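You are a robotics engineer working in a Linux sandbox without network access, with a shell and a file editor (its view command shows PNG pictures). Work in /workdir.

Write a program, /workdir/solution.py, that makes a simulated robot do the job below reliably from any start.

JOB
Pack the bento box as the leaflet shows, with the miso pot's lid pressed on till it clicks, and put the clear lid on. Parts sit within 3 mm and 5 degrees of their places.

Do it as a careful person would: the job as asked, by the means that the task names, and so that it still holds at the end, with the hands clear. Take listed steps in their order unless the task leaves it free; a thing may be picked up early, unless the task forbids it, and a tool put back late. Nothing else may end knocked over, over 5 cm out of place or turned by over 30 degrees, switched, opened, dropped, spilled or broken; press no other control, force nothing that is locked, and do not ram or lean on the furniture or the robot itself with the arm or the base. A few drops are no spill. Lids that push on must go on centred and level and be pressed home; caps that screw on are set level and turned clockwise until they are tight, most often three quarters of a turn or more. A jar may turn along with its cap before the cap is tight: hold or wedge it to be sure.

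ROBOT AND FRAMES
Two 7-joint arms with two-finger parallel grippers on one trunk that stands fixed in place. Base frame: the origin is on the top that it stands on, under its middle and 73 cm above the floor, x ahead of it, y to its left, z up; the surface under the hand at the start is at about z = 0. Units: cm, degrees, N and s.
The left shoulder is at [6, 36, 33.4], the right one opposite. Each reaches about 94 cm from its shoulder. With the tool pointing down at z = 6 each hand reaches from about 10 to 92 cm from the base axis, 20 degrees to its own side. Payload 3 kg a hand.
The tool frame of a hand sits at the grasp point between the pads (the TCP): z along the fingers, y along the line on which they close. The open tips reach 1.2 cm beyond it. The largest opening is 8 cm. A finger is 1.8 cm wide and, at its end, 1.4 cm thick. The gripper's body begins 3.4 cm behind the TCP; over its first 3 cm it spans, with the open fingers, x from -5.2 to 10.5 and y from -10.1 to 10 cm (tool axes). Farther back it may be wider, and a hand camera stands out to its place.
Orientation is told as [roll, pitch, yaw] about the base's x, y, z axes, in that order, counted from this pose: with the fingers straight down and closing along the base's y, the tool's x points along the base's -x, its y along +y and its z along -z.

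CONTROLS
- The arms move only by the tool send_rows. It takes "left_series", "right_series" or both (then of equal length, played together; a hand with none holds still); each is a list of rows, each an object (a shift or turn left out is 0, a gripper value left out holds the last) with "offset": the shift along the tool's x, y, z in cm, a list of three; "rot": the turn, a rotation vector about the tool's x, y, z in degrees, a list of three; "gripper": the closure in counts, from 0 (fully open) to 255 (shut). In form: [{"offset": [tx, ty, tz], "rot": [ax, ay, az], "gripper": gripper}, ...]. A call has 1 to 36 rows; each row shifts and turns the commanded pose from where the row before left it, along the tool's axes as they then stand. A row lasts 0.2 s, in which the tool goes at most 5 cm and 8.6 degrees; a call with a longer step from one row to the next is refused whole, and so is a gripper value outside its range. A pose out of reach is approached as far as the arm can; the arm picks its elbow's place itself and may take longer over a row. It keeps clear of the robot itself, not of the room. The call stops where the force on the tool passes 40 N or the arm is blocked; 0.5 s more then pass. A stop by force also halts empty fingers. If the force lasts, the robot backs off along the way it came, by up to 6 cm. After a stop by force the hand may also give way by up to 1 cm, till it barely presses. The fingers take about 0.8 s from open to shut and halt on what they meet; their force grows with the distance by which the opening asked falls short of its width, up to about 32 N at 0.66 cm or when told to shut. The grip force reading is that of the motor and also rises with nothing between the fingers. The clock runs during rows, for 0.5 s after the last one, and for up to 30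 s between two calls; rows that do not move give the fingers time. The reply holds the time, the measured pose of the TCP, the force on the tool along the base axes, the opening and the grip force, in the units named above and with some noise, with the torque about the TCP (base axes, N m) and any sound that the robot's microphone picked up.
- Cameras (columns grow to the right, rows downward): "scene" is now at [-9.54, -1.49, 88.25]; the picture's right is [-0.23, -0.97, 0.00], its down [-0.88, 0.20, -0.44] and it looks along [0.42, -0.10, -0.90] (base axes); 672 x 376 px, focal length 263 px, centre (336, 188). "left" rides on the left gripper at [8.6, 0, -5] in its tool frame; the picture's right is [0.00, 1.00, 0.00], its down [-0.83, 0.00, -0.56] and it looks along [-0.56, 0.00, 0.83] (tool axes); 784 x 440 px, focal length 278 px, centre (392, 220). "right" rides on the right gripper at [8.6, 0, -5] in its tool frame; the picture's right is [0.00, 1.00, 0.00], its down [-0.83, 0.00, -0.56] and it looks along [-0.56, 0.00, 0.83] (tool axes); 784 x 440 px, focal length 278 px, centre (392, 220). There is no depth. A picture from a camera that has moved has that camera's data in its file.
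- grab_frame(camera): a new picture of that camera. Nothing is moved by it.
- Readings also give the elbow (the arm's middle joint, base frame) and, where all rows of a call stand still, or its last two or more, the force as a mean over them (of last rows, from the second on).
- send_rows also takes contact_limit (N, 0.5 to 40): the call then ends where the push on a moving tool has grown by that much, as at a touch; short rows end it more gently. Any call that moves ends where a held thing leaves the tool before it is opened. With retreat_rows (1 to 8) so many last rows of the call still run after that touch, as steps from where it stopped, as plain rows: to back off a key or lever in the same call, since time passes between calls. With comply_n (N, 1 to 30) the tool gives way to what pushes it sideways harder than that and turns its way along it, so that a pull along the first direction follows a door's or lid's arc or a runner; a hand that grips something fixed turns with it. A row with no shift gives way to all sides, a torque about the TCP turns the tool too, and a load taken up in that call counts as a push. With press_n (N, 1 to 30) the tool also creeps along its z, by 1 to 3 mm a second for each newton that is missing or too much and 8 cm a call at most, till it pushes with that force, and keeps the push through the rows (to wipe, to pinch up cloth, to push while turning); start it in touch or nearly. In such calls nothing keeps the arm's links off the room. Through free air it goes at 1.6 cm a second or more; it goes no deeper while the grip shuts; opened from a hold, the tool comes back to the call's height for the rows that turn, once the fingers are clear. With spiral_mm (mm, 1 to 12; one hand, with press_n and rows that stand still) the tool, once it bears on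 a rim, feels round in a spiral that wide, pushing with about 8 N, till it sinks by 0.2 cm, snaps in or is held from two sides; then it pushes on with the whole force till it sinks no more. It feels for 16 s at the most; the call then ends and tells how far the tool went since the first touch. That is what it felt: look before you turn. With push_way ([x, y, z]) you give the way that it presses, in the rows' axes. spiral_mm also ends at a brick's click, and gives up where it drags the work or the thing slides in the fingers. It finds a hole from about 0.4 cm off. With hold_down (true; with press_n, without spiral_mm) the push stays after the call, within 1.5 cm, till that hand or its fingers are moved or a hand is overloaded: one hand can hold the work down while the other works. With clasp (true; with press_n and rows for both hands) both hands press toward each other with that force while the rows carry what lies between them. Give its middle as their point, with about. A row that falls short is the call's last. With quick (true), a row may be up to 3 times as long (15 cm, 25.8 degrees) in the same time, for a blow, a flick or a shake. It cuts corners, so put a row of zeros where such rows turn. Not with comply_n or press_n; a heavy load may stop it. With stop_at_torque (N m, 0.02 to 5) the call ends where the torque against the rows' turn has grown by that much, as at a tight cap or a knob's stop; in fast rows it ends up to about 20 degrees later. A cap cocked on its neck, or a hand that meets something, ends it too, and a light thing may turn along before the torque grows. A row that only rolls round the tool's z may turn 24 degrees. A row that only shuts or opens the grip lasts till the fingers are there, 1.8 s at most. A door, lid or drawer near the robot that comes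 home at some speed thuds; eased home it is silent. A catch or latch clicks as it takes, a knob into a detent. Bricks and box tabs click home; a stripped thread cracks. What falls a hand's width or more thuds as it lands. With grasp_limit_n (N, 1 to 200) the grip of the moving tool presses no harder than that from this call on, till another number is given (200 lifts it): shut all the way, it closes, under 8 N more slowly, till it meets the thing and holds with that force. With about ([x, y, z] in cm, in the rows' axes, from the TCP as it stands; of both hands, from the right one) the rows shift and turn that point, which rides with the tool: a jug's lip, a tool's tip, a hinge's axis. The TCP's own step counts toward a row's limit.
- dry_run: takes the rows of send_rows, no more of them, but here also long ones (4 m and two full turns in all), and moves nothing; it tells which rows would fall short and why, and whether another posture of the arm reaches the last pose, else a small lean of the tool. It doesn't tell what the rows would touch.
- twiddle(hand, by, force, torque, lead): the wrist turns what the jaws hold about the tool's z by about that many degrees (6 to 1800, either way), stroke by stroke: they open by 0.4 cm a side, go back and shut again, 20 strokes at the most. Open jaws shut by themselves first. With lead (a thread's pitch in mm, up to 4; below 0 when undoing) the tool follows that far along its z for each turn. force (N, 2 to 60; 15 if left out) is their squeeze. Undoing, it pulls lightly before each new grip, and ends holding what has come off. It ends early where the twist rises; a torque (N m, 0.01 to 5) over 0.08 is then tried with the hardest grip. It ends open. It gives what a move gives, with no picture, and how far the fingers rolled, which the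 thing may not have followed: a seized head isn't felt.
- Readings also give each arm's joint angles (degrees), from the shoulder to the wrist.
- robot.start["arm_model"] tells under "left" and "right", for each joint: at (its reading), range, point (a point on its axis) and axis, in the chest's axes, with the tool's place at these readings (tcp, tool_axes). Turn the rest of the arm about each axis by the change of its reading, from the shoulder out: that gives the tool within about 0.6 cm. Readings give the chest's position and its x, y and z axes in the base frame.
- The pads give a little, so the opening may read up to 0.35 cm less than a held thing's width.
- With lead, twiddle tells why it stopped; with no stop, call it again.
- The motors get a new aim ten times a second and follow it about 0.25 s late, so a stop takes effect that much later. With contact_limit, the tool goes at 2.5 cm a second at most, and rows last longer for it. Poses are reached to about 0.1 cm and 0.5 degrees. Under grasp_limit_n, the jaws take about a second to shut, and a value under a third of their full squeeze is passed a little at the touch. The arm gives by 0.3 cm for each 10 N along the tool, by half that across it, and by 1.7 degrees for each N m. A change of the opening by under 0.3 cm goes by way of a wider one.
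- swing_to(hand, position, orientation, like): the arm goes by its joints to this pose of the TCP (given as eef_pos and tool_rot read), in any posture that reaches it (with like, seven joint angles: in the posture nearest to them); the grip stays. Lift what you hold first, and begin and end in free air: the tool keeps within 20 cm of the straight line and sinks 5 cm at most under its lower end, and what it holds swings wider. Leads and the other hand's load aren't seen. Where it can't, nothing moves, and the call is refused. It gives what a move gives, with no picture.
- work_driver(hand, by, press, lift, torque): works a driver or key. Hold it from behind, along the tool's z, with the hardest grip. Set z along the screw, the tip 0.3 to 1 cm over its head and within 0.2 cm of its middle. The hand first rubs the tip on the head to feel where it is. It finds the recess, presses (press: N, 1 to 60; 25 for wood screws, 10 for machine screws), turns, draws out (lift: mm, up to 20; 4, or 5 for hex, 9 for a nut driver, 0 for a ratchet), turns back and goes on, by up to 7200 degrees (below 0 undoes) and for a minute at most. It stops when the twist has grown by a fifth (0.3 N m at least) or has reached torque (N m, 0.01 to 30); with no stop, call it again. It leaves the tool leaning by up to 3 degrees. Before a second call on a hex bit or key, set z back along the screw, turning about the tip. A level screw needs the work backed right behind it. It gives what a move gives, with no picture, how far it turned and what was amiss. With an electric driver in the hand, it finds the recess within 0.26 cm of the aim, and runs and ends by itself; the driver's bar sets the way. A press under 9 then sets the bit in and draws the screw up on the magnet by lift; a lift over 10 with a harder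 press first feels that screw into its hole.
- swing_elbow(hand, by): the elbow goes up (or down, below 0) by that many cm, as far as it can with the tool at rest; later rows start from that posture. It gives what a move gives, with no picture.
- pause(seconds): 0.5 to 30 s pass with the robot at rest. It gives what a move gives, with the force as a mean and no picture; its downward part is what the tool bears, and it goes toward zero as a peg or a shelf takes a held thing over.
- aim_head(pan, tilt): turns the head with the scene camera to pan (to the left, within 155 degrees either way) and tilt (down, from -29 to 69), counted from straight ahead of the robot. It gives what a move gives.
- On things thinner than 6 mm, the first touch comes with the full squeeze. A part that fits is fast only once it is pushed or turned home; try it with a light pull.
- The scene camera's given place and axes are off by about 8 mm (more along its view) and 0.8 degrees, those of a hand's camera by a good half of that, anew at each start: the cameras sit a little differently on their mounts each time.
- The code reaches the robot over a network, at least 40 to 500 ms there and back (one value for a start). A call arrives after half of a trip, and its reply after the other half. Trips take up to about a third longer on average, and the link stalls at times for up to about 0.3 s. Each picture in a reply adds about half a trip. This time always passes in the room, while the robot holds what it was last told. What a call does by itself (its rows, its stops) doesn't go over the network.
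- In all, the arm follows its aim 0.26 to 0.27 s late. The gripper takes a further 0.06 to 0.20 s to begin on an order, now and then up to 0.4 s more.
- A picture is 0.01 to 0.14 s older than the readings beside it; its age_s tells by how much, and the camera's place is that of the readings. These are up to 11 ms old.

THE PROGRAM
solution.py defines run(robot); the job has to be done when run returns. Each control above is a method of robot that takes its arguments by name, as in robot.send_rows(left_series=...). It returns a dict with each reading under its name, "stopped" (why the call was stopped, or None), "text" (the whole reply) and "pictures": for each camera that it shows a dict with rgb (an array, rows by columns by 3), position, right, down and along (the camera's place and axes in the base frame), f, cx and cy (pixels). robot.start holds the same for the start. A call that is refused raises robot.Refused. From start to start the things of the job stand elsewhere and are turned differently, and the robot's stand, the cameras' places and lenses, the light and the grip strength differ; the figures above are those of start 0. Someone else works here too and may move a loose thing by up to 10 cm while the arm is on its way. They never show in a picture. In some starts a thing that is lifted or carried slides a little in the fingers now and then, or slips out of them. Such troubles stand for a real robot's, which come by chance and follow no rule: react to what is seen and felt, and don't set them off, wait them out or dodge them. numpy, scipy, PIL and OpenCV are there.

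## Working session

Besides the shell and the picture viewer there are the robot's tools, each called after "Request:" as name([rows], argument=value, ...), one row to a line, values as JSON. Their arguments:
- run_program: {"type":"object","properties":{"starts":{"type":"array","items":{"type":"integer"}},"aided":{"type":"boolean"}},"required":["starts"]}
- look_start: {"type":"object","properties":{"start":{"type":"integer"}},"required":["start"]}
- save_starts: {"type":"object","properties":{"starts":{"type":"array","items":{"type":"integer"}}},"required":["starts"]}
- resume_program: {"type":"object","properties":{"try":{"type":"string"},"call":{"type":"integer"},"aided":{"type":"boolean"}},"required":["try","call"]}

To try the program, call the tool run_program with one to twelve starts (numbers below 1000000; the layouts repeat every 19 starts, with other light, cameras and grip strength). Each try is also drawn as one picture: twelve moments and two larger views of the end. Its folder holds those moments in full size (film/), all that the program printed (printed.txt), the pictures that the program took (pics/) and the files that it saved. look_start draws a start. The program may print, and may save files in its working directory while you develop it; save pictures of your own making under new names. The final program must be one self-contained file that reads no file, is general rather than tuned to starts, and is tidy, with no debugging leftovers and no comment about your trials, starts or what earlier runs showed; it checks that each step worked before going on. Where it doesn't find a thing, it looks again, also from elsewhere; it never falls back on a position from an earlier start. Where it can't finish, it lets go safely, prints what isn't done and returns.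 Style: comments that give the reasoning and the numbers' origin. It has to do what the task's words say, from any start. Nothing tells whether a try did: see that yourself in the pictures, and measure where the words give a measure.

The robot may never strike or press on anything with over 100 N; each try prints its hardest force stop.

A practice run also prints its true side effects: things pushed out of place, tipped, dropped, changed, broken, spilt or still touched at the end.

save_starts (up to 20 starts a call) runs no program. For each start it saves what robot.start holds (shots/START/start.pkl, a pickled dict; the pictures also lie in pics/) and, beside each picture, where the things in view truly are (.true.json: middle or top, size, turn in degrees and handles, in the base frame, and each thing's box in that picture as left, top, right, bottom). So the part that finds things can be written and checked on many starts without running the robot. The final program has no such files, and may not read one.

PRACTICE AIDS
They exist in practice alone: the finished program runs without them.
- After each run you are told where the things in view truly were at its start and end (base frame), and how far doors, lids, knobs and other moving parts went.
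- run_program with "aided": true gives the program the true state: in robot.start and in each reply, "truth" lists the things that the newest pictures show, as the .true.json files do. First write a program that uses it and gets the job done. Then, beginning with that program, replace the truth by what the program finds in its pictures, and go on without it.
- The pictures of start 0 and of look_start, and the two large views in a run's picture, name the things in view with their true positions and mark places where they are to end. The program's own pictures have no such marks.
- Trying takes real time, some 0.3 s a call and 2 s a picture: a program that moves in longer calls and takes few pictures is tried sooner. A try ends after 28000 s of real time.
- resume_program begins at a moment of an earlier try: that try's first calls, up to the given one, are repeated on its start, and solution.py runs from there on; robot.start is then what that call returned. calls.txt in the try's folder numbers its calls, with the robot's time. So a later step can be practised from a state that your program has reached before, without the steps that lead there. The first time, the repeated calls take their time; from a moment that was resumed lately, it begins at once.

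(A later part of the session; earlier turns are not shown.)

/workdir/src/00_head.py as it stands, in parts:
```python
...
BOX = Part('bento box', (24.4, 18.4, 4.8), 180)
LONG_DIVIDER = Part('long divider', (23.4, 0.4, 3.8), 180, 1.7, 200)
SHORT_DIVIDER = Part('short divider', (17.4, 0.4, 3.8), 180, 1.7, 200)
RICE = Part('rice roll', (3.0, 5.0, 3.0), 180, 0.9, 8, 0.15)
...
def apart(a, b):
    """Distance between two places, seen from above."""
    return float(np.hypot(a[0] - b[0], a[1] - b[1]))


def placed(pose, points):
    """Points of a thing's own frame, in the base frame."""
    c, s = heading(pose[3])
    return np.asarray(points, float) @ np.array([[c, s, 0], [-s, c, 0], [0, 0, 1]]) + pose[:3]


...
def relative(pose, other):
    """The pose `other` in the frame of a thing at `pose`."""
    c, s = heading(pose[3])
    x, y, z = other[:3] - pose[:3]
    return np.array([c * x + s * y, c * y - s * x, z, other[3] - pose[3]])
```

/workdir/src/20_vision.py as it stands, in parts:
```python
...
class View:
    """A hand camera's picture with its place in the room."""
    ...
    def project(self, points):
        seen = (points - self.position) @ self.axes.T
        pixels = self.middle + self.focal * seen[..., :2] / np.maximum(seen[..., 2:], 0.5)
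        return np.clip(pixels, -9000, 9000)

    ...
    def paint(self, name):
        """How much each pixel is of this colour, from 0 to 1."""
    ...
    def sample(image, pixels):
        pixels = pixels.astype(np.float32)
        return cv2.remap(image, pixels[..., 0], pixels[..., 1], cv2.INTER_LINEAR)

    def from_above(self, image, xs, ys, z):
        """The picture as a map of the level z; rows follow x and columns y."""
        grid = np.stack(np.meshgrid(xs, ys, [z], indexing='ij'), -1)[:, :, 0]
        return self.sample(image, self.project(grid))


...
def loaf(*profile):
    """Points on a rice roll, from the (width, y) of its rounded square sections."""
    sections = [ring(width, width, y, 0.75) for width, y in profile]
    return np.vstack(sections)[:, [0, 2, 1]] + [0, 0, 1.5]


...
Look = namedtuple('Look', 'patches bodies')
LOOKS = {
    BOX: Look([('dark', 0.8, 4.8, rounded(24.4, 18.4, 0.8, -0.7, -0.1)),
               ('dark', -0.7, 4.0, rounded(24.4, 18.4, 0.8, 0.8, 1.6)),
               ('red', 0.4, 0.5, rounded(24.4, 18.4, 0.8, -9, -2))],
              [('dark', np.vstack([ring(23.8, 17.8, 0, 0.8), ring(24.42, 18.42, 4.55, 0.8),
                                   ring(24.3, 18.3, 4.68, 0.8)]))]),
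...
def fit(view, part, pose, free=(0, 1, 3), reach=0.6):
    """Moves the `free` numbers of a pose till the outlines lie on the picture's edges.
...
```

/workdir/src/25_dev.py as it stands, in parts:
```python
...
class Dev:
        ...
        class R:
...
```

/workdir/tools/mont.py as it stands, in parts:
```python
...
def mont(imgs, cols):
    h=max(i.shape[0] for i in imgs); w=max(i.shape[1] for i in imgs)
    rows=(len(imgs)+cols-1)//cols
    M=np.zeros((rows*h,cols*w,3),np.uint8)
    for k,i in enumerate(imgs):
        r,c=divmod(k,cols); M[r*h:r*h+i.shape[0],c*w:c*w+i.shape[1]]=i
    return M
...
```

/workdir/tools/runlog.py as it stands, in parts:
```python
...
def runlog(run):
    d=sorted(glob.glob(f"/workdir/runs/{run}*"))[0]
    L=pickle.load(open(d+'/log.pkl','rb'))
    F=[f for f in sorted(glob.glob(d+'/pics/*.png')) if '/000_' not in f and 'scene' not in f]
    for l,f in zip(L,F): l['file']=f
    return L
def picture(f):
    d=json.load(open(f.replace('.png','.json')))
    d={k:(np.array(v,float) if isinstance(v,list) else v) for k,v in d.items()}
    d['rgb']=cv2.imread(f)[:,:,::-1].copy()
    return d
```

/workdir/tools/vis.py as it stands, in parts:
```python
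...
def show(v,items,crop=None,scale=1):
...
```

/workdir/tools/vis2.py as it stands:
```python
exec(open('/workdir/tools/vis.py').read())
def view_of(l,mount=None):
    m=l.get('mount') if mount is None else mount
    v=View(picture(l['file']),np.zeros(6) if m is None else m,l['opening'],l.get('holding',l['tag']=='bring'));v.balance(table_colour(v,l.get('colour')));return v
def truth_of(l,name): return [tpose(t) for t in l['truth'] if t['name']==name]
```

```bash
cd /workdir; grep -v '^found' runs/017_start15/notes.txt | sed -n 7,60p | cut -c1-150; echo; tail -12 runs/017_start1/notes.txt | cut -c1-150;echo; tail -12 runs/017_start7/notes.txt | cut -c1-150; echo; grep -v '\[pic' runs/017_start3/notes.txt | sed -n '/BRING rice/,$p' | head -40 | cut -c1-150
```

```text
calibrated right [-0.28 -0.49  1.01 -0.38  0.26 -0.67] [ 31.3   -0.34   0.   -91.99] 0.60
   [pic 6 call 16 t 29 survey]
   [pic 7 call 18 t 32 survey]
   [pic 8 call 20 t 37 survey]
BRING long divider [ 49.47 -38.36   1.   -84.47] right [ 49.47 -38.36   4.3   95.53   0.  ] 1.80 put [31.3  -0.34  3.8  88.01  0.  ] True 23.30
   <22> the right wrist leant on something, up to 37 N | stops so far: 1 | stopped in row 14 (right hand): the arm was blocked (hand on something outs
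   [pic 9 call 23 t 52 sight]
   see long divider [ 49.5  -38.13   1.   -84.41] 0.95 err [-0.1   0.37  0.   -0.41]
   [pic 10 call 25 t 57 sight]
   hover [ 0.31  0.03  0.   -0.03] 0.91
   shut [-0.02 -0.01  0.06 -0.39  0.  ] 0.36
   [pic 11 call 30 t 67 carry]
   box still? [0.05 0.07 0.   0.03] 0.77 err [-0.1   0.06  0.    0.01]
   carried 0.36 slide [-0.34 -0.01 -0.02 -0.3 ] tilt 0
   slot (-0.27, 4.35, 4) True [-0.11  0.02 -0.13  0.09  0.4 ]
   slot (0.22, 4.35, 4) True [-0.   -0.01  0.    0.19 -0.1 ]
   slot (0.22, 4.35, 0) True [ 0.1   0.08  0.06 -0.31  0.  ]
   slot (0.14, 3.1999999999999997, 0) True [0.02 0.05 0.09 0.19 0.  ]
   slot (0.14, 0.5, 0) True [-0.1  -0.03 -0.01 -0.21  0.  ]
   touched 4.34 0
   pressed 4.34 0
   [pic 12 call 50 t 96 locate_box]
   box [-0.21 -0.18  0.    0.06] 0.45 err [-0.12  0.08  0.    0.07]
   [pic 13 call 52 t 99 locate_box]
   box [-0.18 -0.11  0.    0.11] 0.75 err [-0.09  0.15  0.    0.12]
   [pic 14 call 54 t 101 locate_box]
   box [-0.   -0.04  0.   -0.02] 0.39 err [-0.09  0.12  0.    0.09]

   [pic 17 call 77 t 141 sight]
   see rice roll [ 33.86  16.56   0.8  -88.47] 0.89 err [-0.04 -0.14  0.   -0.47]
   shut [ 0.12 -0.16 -0.01 -0.23  0.3 ] 4.97
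   [pic 18 call 82 t 149 carry]
   box still? [0.08 0.05 0.   0.79] 0.79 err [-0.08 -0.21  0.   -0.31]
   [pic 19 call 84 t 151 locate_box]
   box [ 0.03 -0.    0.   -0.04] 0.20 err [-0.05 -0.21  0.   -0.35]
   [pic 20 call 86 t 154 locate_box]
   box [-0.    0.02  0.   -0.02] 1.00 err [-0.08 -0.18  0.   -0.33]
   [pic 21 call 88 t 156 locate_box]
   box [ 0.03  0.02  0.   -0.09] 0.15 err [-0.05 -0.16  0.   -0.42]
   PUT BACK

   [pic 39 call 157 t 234 sight]
   see omelette slice [ 38.16  18.45   0.8  -76.3 ] 0.83 err [-0.04  0.15  0.   -0.3 ]
   shut [-0.01  0.02 -0.01 -0.1   0.2 ] 4.75
   [pic 40 call 162 t 243 carry]
   box still? [ 0.03  0.1   0.   -0.63] 0.78 err [-0.12  0.2   0.    0.47]
   [pic 41 call 164 t 244 locate_box]
   box [ 0.03 -0.07  0.   -0.13] 0.31 err [-0.08  0.14  0.    0.34]
   [pic 42 call 166 t 246 locate_box]
   box [ 0.05  0.01  0.   -0.12] 1.00 err [-0.07  0.22  0.    0.35]
   [pic 43 call 168 t 247 locate_box]
   box [ 0.01 -0.02  0.    0.04] 0.22 err [-0.06  0.2   0.    0.39]
   PUT BACK

BRING rice roll [  37.5    16.28    0.8  -104.13] right [37.5  16.28  4.1  75.87  0.  ] 6.40 put [34.67  6.55  3.8  93.91  0.  ] True 23.50
   see rice roll [  37.5    16.27    0.8  -103.88] 0.92 err [-0.1  -0.13  0.   -0.88]
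   shut [ 0.07  0.1   0.12 -0.02  0.  ] 4.91
   box still? [0.04 0.02 0.   0.05] 0.67 err [-0.06 -0.03  0.   -0.09]
   carried 4.94 slide [ 0.15  0.12 -0.02  0.2 ] tilt 0
   down [ 0.05 -0.06  0.11  0.39 -0.3 ]
   box [ 0.02 -0.06  0.   -0.05] 0.76 err [-0.14 -0.09  0.   -0.14]
   see rice roll [ 34.6    6.93   0.5  -85.82] 0.63 err [-0.1   0.13  0.   -0.82]
RESULT rice roll [-0.44 -0.08  0.    0.32] 1.50 true [-0.23 -0.13  0.    1.14] tilt 0 top 3.5
BRING rice roll [ 34.6    6.93   0.5  -85.82] right [34.6   6.93  3.8  94.18  0.  ] 5.45 put [34.71  6.49  3.8  93.86  0.  ] True 27.40
   box [-0.01  0.01  0.   -0.03] 0.95 err [-0.14 -0.08  0.   -0.18]
   see rice roll [ 34.61   7.     0.5  -85.33] 0.69 err [-0.09  0.2   0.   -0.33]
   MISSED [-0.18  0.03  1.71 -0.07  0.  ] 5.70
   box [-0.01  0.02  0.    0.04] 0.89 err [-0.16 -0.16  0.   -0.14]
   see rice roll [ 34.62   6.68   0.5  -84.9 ] 0.46 err [-0.08 -0.12  0.    0.1 ]
BRING rice roll [ 34.62   6.68   0.5  -84.9 ] right [34.62  6.68  3.8  95.1   0.  ] 5.45 put [34.68  6.52  3.8  93.86  0.  ] True 31.60
   box [ 0.03  0.    0.   -0.07] 0.97 err [-0.13 -0.16  0.   -0.21]
   see rice roll [ 34.63   7.01   0.5  -85.51] 0.67 err [-0.07  0.21  0.   -0.51]
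   MISSED [ 0.05 -0.06  1.74 -0.19  0.2 ] 5.43
   box [ 0.02 -0.    0.   -0.09] 0.85 err [-0.11 -0.16  0.   -0.3 ]
   see rice roll [ 34.68   6.68   0.5  -84.03] 0.53 err [-0.12 -0.12  0.    0.97]
BRING rice roll [ 34.68   6.68   0.5  -84.03] right [34.68  6.68  3.8  95.97  0.  ] 5.45 put [34.76  6.51  3.8  93.7   0.  ] True 33.20
   box [ 0.05  0.03  0.   -0.04] 0.99 err [-0.06 -0.14  0.   -0.34]
   see rice roll [ 34.71   7.05   0.5  -85.24] 0.68 err [-0.09  0.25  0.   -0.24]
   MISSED [-0.04  0.11  1.76 -0.06  0.2 ] 5.61
   box [ 0.04  0.02  0.   -0.24] 0.83 err [-0.11 -0.11  0.    0.42]
   see rice roll [ 34.7    7.56   0.5  -84.91] 0.40 err [-0.2   0.76  0.    0.09]
   box [ 0.01 -0.01  0.   -0.01] 0.72 err [-0.1  -0.13  0.    0.41]
found bento lid [ 26.7  -32.     0.   -90.28] 0.92 err [-0.1  -0.1   0.   -0.28]
found pot lid [ 45.68 -18.64   0.   -90.  ] 0.9875311
found green side cup [ 45.64   6.86   0.   -90.  ] 0.9714166 err [-0.06 -0.14  0.    0.  ]
found orange side cup [ 45.04  -0.79   0.   -90.  ] 0.9415083 err [-0.06 -0.19  0.    0.  ]
found omelette slice [  29.51   18.16    0.8  -103.25] 0.99995387 err [-0.09 -0.14  0.   -0.25]
found omelette slice [  31.     24.52    0.8  -103.69] 0.92484444 err [ 0.   -0.08  0.   -0.69]
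found sushi roll [  23.91   26.15    0.8  -101.36] 0.88 err [ 0.01 -0.05  0.    1.64]
found sushi roll [  22.44   19.84    0.8  -101.93] 0.86 err [-0.06 -0.06  0.    1.07]
found rice roll [  38.99   22.69    0.8  -102.78] 0.88 err [-0.01 -0.01  0.    0.22]
found rice roll [  40.48   28.99    0.8  -104.28] 0.77 err [-0.02 -0.11  0.   -1.28]
found rice roll [ 34.74   6.9    0.5  -83.34] 0.59 err [-0.16  0.1   0.    1.66]
found miso pot [ 47.67  -8.33   0.   -90.  ] 0.986133 err [-0.03 -0.13  0.    0.  ]
```

```bash
cd /workdir && grep -n 'leant' runs/017_start15/printed.txt runs/017_start15/calls.txt | head -3; cat > /tmp/a.py <<'E'
exec(open('/workdir/tools/vis2.py').read())
ims=[]
L=runlog('017_start15')
for i in (12,14):
    l=L[i];v=view_of(l);q,s=fit(v,BOX,l['box'],reach=0.4);ims.append(show(v,[(BOX,q)]))
a=np.hstack(ims);ims=[]
for run in ('017_start3','017_start7'):
    L=runlog(run);k=0
    for l in L:
        if l['tag']=='inspect':
            v=view_of(l);t=min(truth_of(l,'rice roll'),key=lambda t:apart(t,v.position));q,s=fit(v,RICE,t);k+=1
            if k<=(1 if run[-1]=='3' else 3): ims.append(show(v,[(RICE,q)],(q,196),3))
cv2.imwrite('/tmp/a.png',np.vstack([a,np.hstack(ims[:4])]))
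E
python3 /tmp/a.py; python3 -c "
import cv2;a=cv2.imread('/workdir/runs/017_start15/film.png');print(a.shape)"; ls runs/017_start15/film
```

```text
(1000, 1280, 3)
00_0s.png
01_6s.png
02_18s.png
03_29s.png
04_49s.png
05_58s.png
06_69s.png
07_74s.png
08_86s.png
09_92s.png
10_106s.png
11_106s.png
```

View /tmp/a.png

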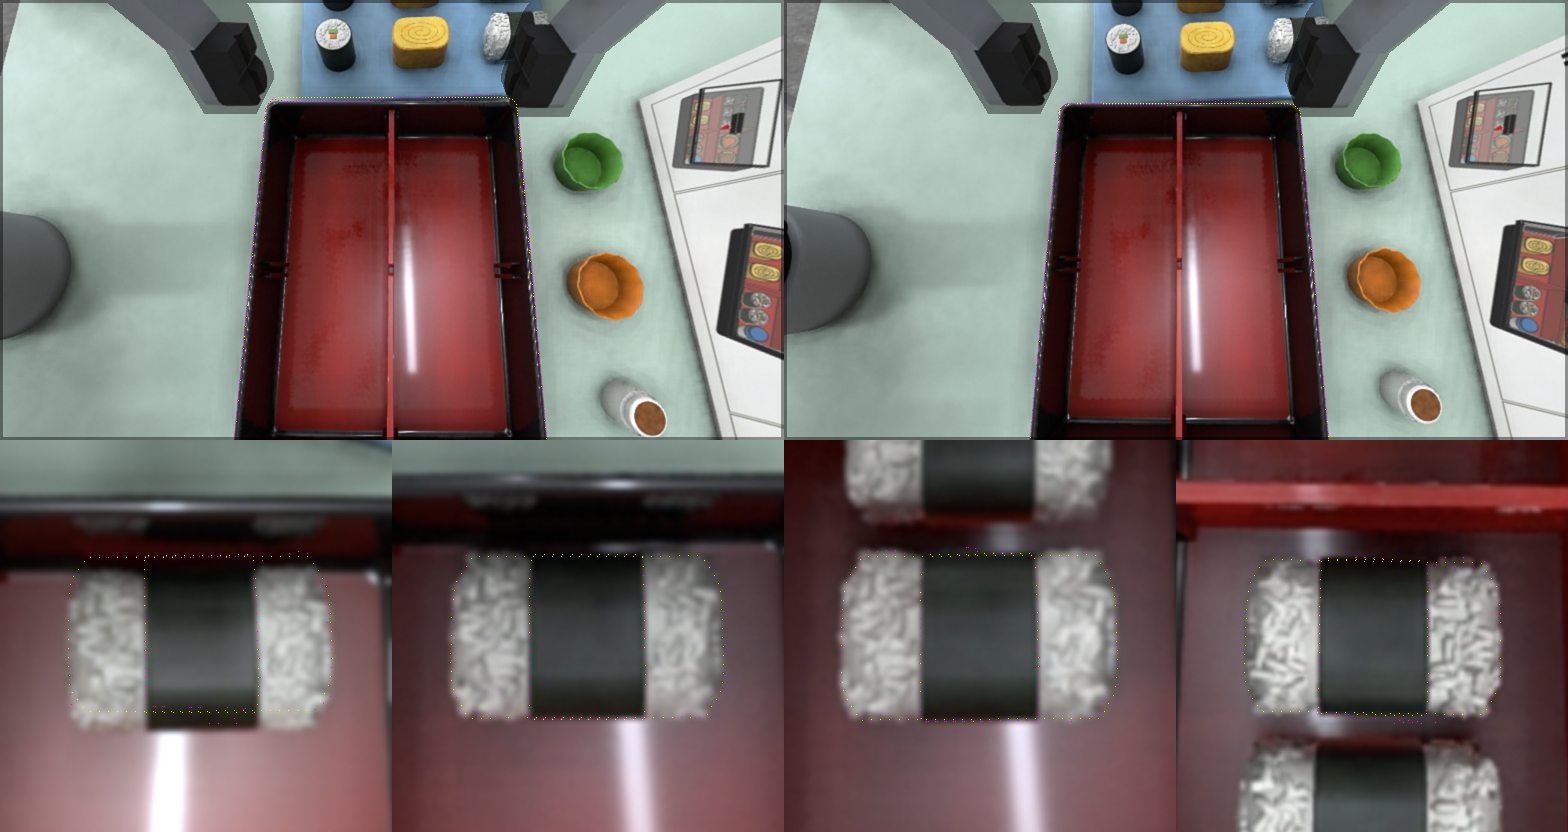

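View /workdir/runs/017_start15/film.png

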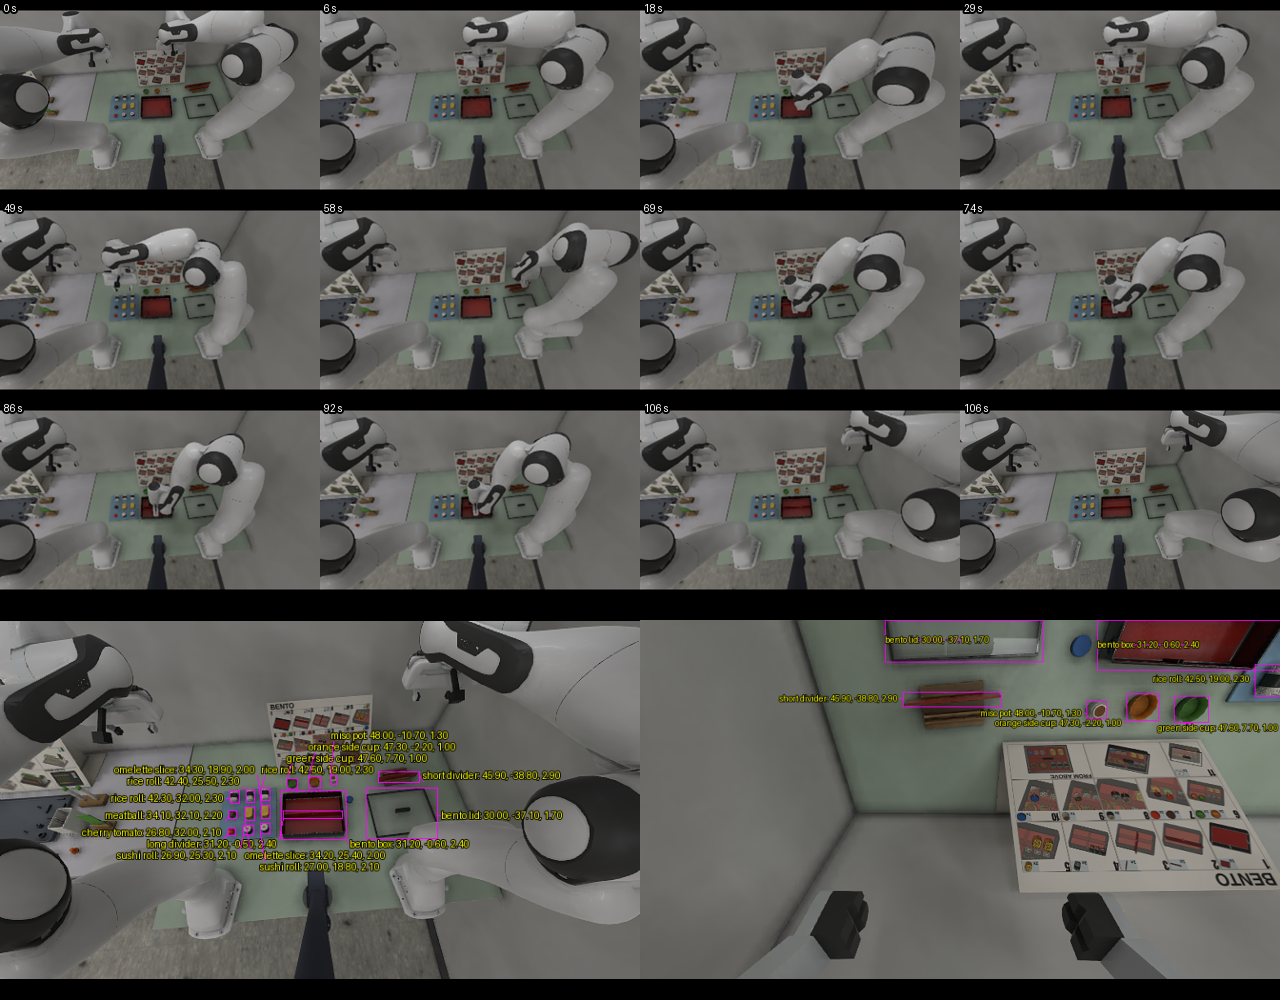

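```bash
cd /workdir && ls shots | tr '\n' ' '; ls shots/0 shots/0/pics; cat > /tmp/a.py <<'E'
exec(open('/workdir/tools/vis2.py').read())
ims=[]
for k in range(19):
    v=View(picture(f'shots/{k}/pics/000_scene.png'),np.zeros(6),8)
    im=v.from_above(v.raw,np.arange(95,-5,-0.5),np.arange(60,-90,-0.5),0)
    im=np.clip(im*(170/np.percentile(im,85)),0,255).astype(np.uint8)[...,::-1].copy()
    for x in (60,70,80): cv2.line(im,(0,int((95-x)*2)),(300,int((95-x)*2)),(0,255,255),1) if x==70 else cv2.line(im,(230,int((95-x)*2)),(300,int((95-x)*2)),(0,0,255),1)
    for y in (-60,-70): cv2.line(im,(int((60-y)*2),150),(int((60-y)*2),200),(255,0,0),1)
    cv2.putText(im,str(k),(3,14),0,.5,(0,0,255),2);ims.append(im)
cv2.imwrite('/tmp/a.png',mont(ims,5))
E
python3 /tmp/a.py
```

```text
0 1 10 11 12 13 14 15 16 17 18 2 3 4 5 6 7 8 9 shots/0:
pics
start.pkl

shots/0/pics:
000_left.json
000_left.png
000_left.true.json
000_right.json
000_right.png
000_right.true.json
000_scene.json
000_scene.png
000_scene.true.json
```

View /tmp/a.png

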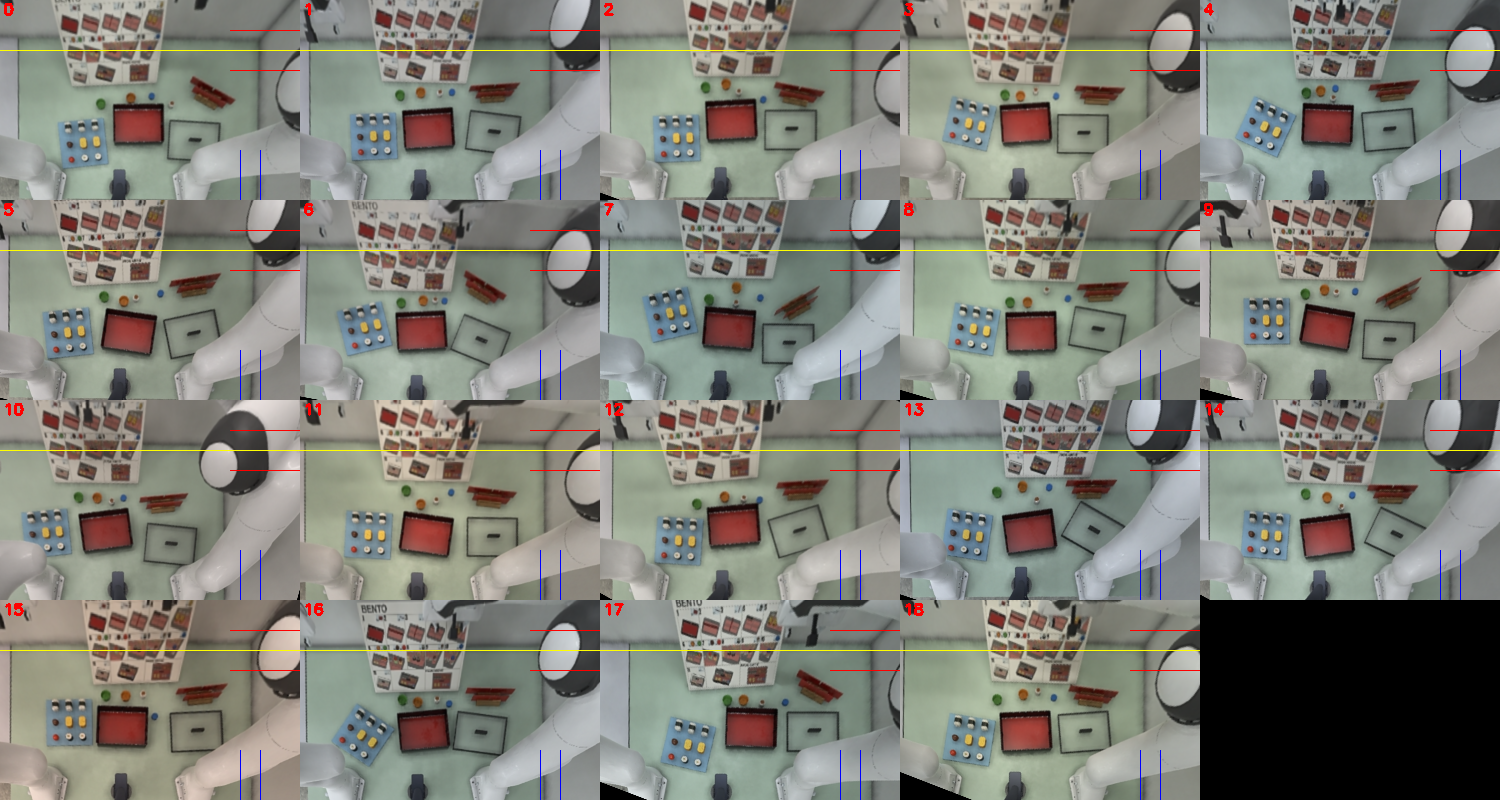

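```bash
cd /workdir && cat > /tmp/a.py <<'E'
exec(open('/workdir/tools/vis2.py').read())
for run in ('015_start1','017_start3','017_start7'):
    print(run,[round(l['opening'],2) for l in runlog(run) if l['tag'] in('take','sight','missed') and l['opening']<7.5])
S=[]
for run in ('015_start1','017_start3','017_start7'):
    for l in runlog(run)[:45]:
        if l['tag'] in ('take','sight','inspect','pack_one','survey','find') and l['mount'] is not None and l['side']=='right': l['view']=view_of(l);l['run']=run;S.append(l)
bias={'015_start1':[-.08,-.15],'017_start3':[-.08,-.12],'017_start7':[-.08,.15]}
old=LOOKS[RICE]
end=loaf((2.82,1.0),(2.82,2.06),(2.1,2.36))
for name,bodies in (('old',old.bodies),('ends+band',[('white',end),('white',end*[1,-1,1]),old.bodies[1]]),('ends',[('white',end),('white',end*[1,-1,1])])):
    LOOKS[RICE]=Look(old.patches,bodies);R={'hover':[],'survey':[],'box':[]}
    for l in S:
        v=l['view']
        for t in truth_of(l,'rice roll'):
            d=apart(t,v.position)
            k='box' if t[2]<.6 and d<4.5 and v.position[2]<24 else 'hover' if t[2]>.7 and v.position[2]<16 and apart(t,l['at'])<1 else 'survey' if t[2]>.7 and l['tag']=='survey' and d<20 else None
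            if k:
                for o in (.2,-.2):
                    q,s=fit(v,RICE,t+[o,o,0,0]);q[:2]-=bias[l['run']];e=relative(t,q);R[k].append([e[0],e[1],e[3],s])
    for k,r in R.items():
        r=np.array(r);print(name,k,len(r),'mean',r.mean(0),'std',r.std(0),'max',np.abs(r).max(0)[:3],'min s %.2f'%r[:,3].min())
E
python3 /tmp/a.py
```

```text
015_start1 [1.82, 1.78, 6.39, 6.5, 6.45, 6.17, 6.17, 6.22, 6.21, 4.51, 4.32, 4.26, 4.45, 4.46, 4.48, 4.9, 4.55, 4.73]
017_start3 [1.85, 1.74, 1.83, 1.83, 1.76, 1.8, 1.76, 1.78, 6.46, 5.97, 5.7, 5.9, 5.43, 5.93, 5.61, 5.64, 5.43, 5.91, 5.63, 6.53, 5.6, 5.62, 5.45, 5.46, 5.46, 5.41, 5.41]
017_start7 [1.77, 1.83, 6.38, 6.34, 6.4, 6.18]
old hover 10 mean [ 0.01  0.02 -0.5   0.88] std [0.04 0.05 0.26 0.05] max [0.07 0.1  0.87] min s 0.78
old survey 28 mean [-0.04  0.03 -0.19  0.82] std [0.05 0.06 1.05 0.12] max [0.18 0.19 2.8 ] min s 0.54
old box 16 mean [-0.05  0.   -0.12  0.66] std [0.06 0.03 0.82 0.1 ] max [0.12 0.05 1.72] min s 0.56
ends+band hover 10 mean [ 0.    0.02 -0.55  0.64] std [0.04 0.05 0.27 0.01] max [0.07 0.1  1.05] min s 0.63
ends+band survey 28 mean [-0.05  0.05 -0.65  0.73] std [0.05 0.05 0.99 0.09] max [0.18 0.17 3.28] min s 0.51
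ends+band box 16 mean [-0.04  0.    0.19  0.62] std [0.04 0.03 0.56 0.06] max [0.11 0.05 0.81] min s 0.54
ends hover 10 mean [-0.01  0.03 -1.32  0.48] std [0.05 0.06 1.24 0.01] max [0.11 0.13 2.5 ] min s 0.46
ends survey 28 mean [-0.06  0.05 -0.39  0.74] std [0.05 0.05 0.49 0.05] max [0.18 0.15 1.73] min s 0.62
ends box 16 mean [-0.07  0.01  0.32  0.51] std [0.08 0.05 1.79 0.08] max [0.23 0.09 3.75] min s 0.41
```

```bash
cd /workdir && grep -v '^found' runs/017_start3/notes.txt | sed -n '/BRING long/,/BRING rice/p' | grep -v 'slot.*True' | head -60 | cut -c1-140; sed -i 's/\[:45\]/[:95]/; s/for run in (.015_start1.,.017_start3.,.017_start7.):\n    print//' /tmp/a.py; python3 /tmp/a.py | grep box
```

```text
BRING long divider [ 47.46 -39.18   1.   -92.93] right [ 47.46 -39.18   4.3   87.07   0.  ] 1.80 put [30.59 -3.42  3.8  94.    0.  ] True 17
   [pic 9 call 23 t 51 sight]
   see long divider [ 47.53 -39.15   1.   -92.99] 0.49 err [-0.07 -0.15  0.    0.01]
   [pic 10 call 25 t 55 sight]
   hover [ 0.11 -0.04  0.   -0.01] 0.94
   shut [ 0.12  0.06 -0.07 -0.01  0.4 ] 0.36
   [pic 11 call 30 t 65 carry]
   box still? [-0.    0.08  0.   -0.1 ] 0.68 err [-0.11 -0.12  0.   -0.  ]
   carried 0.36 slide [ 0.1  -0.   -0.16 -0.3 ] tilt 1
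   slot (0.14, 0.5, 0) False [0.06 0.05 0.03 0.   0.3 ]
   touched 4.33 0
   pressed 4.33 0
   [pic 12 call 50 t 91 locate_box]
   box [-0.03  0.18  0.   -0.15] 0.67 err [-0.14 -0.04  0.   -0.16]
RESULT long divider [0. 0. 0. 0.] 0.00 true [0.   0.   0.   0.16] tilt 0 top 4.3
BRING short divider [ 43.83 -39.92   1.   -92.88] right [ 43.83 -39.92   4.3   87.12   0.  ] 1.80 put [30.56 -3.24  3.8   3.84  0.  ] True 2
   [pic 13 call 53 t 96 sight]
   see short divider [ 43.9  -39.93   1.   -93.04] 0.57 err [-0.1  -1.03  0.   -0.04]
   [pic 14 call 55 t 100 sight]
   hover [-1.1   0.02  0.   -0.1 ] 0.97
   shut [-0.19 -0.01 -0.08 -0.06 -0.2 ] 0.34
   [pic 15 call 61 t 111 carry]
   box still? [ 0.03  0.01  0.   -0.  ] 0.66 err [-0.14 -0.04  0.   -0.16]
   carried 0.34 slide [ 1.09  0.03 -0.04  0.1 ] tilt 0
   slot (-0.27, 4.35, 4) False [-0.07 -0.14  0.5  -0.14 -0.3 ]
   slot (0.22, 4.35, 4) False [-0.41 -0.21  0.44 -0.24 -0.4 ]
   slot (0.22, 4.35, 0) False [-0.15 -0.06  0.59  0.26  0.9 ]
   [pic 16 call 73 t 123 blocked]
   BLOCKED [ 0.07 -0.05  4.44  0.26  0.9 ]
   [pic 17 call 76 t 126 locate_box]
   box [ 0.02 -0.03  0.   -0.  ] 0.69 err [-0.12 -0.07  0.   -0.16]
   [pic 18 call 78 t 128 carry]
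   box still? [ 0.01 -0.04  0.    0.02] 0.57 err [-0.12 -0.07  0.   -0.16]
   carried 0.34 slide [ 1.09  0.02 -0.01 -0.1 ] tilt 1
   slot (-0.27, 4.35, 4) False [ 0.21  0.    0.47 -0.14  0.  ]
   slot (0.22, 4.35, 4) False [-0.25  0.03  0.4  -0.14  0.  ]
   slot (0.22, 4.35, 0) False [-0.   -0.02  0.67 -0.14  1.6 ]
   [pic 19 call 88 t 138 blocked]
   BLOCKED [ 0.21  0.11  4.52 -0.14  1.6 ]
   [pic 20 call 91 t 141 locate_box]
   box [ 0.02  0.    0.   -0.01] 0.73 err [-0.1  -0.07  0.   -0.17]
   [pic 21 call 93 t 143 carry]
   box still? [ 0.   -0.01  0.    0.01] 0.84 err [-0.1  -0.07  0.   -0.17]
   carried 0.34 slide [ 1.09 -0.01 -0.09  0.  ] tilt 1
   slot (-0.27, 4.35, 4) False [ 0.03 -0.02  0.38 -0.03  0.  ]
   slot (0.22, 4.35, 4) False [-0.29  0.    0.36 -0.03  0.1 ]
   slot (0.22, 4.35, 0) False [-0.14  0.04  0.43  0.07  0.5 ]
   slot (0.14, 3.1999999999999997, 0) False [-0.08  0.04  1.43  0.07 -0.2 ]
   [pic 22 call 107 t 158 blocked]
   BLOCKED [ 0.07 -0.07  4.13  0.07 -0.2 ]
   [pic 23 call 110 t 160 locate_box]
   box [-0.02 -0.    0.    0.02] 0.72 err [-0.12 -0.07  0.   -0.15]
   [pic 24 call 112 t 162 carry]
   box still? [-0.    0.06  0.   -0.01] 0.53 err [-0.12 -0.07  0.   -0.15]
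   carried 0.34 slide [ 1.06  0.04 -0.1   0.1 ] tilt 1
   slot (-0.27, 4.35, 4) False [-0.01 -0.02  0.29 -0.25 -0.1 ]
   slot (0.22, 4.35, 4) False [-0.26  0.    0.26  0.25 -0.1 ]
   slot (0.22, 4.35, 0) False [-0.12  0.06  0.31 -0.25  0.4 ]
   slot (0.14, 3.1999999999999997, 0) False [ 0.1   0.07  1.4  -0.25  0.2 ]
   [pic 25 call 127 t 178 blocked]
old box 16 mean [-0.05  0.   -0.12  0.66] std [0.06 0.03 0.82 0.1 ] max [0.12 0.05 1.72] min s 0.56
ends+band box 16 mean [-0.04  0.    0.19  0.62] std [0.04 0.03 0.56 0.06] max [0.11 0.05 0.81] min s 0.54
ends box 16 mean [-0.07  0.01  0.32  0.51] std [0.08 0.05 1.79 0.08] max [0.23 0.09 3.75] min s 0.41
```

```bash
cd /workdir && sed -i 's/\[:95\]//' /tmp/a.py; python3 /tmp/a.py | grep box; cp /tmp/a.py /tmp/rice.py; cat > /tmp/a.py <<'E'
exec(open('/workdir/tools/vis2.py').read())
ims=[]
for run,i,part in (('017_start3',9,LONG_DIVIDER),('017_start3',13,SHORT_DIVIDER),('017_start15',9,LONG_DIVIDER),('017_start3',7,SHORT_DIVIDER),('017_start7',9,LONG_DIVIDER)):
    l=runlog(run)[i];v=view_of(l);t=truth_of(l,part.name)[0]
    x,y=np.meshgrid(np.arange(-14,14,.025),np.arange(-1.3,1.3,.025));u=v.project(placed(t,np.stack([x,y,x*0+3.8],-1)))
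    ims.append(np.clip(v.sample(v.rgb,u)*200,0,255).astype(np.uint8)[...,::-1]);ims.append(cv2.cvtColor((v.sample(v.paint('lacquer')*v.clear,u[30:-30])*255).astype(np.uint8),cv2.COLOR_GRAY2BGR))
    print(v.sample(v.hsv,u[52:53,[100,230,300,400,560,800,900,1020]]).reshape(-1,3).T)
cv2.imwrite('/tmp/a.png',np.vstack(ims))
E
python3 /tmp/a.py | head -6
```

```text
old box 36 mean [-0.18 -0.01 -0.4   0.63] std [0.16 0.03 0.66 0.09] max [0.46 0.07 1.72] min s 0.43
ends+band box 36 mean [-0.01 -0.01 -0.07  0.61] std [0.04 0.03 0.48 0.05] max [0.11 0.07 0.81] min s 0.54
ends box 36 mean [-0.03 -0.01 -0.09  0.56] std [0.07 0.04 1.34 0.08] max [0.23 0.09 3.75] min s 0.41
[[ 15.49  -8.22 -37.23 -30.99   3.31   4.53   3.52   6.21]
 [  0.17   0.16   0.07   0.07   0.32   0.58   0.59   0.57]
 [  0.82   1.01   1.16   1.15   0.41   0.58   0.58   0.55]]
[[152.41  -3.88  -4.5   -3.14   1.32   3.44   4.3  138.72]
 [  0.11   0.24   0.21   0.26   0.47   0.6    0.59   0.12]
 [  1.06   0.96   0.94   0.9    0.7    0.62   0.59   0.77]]
```

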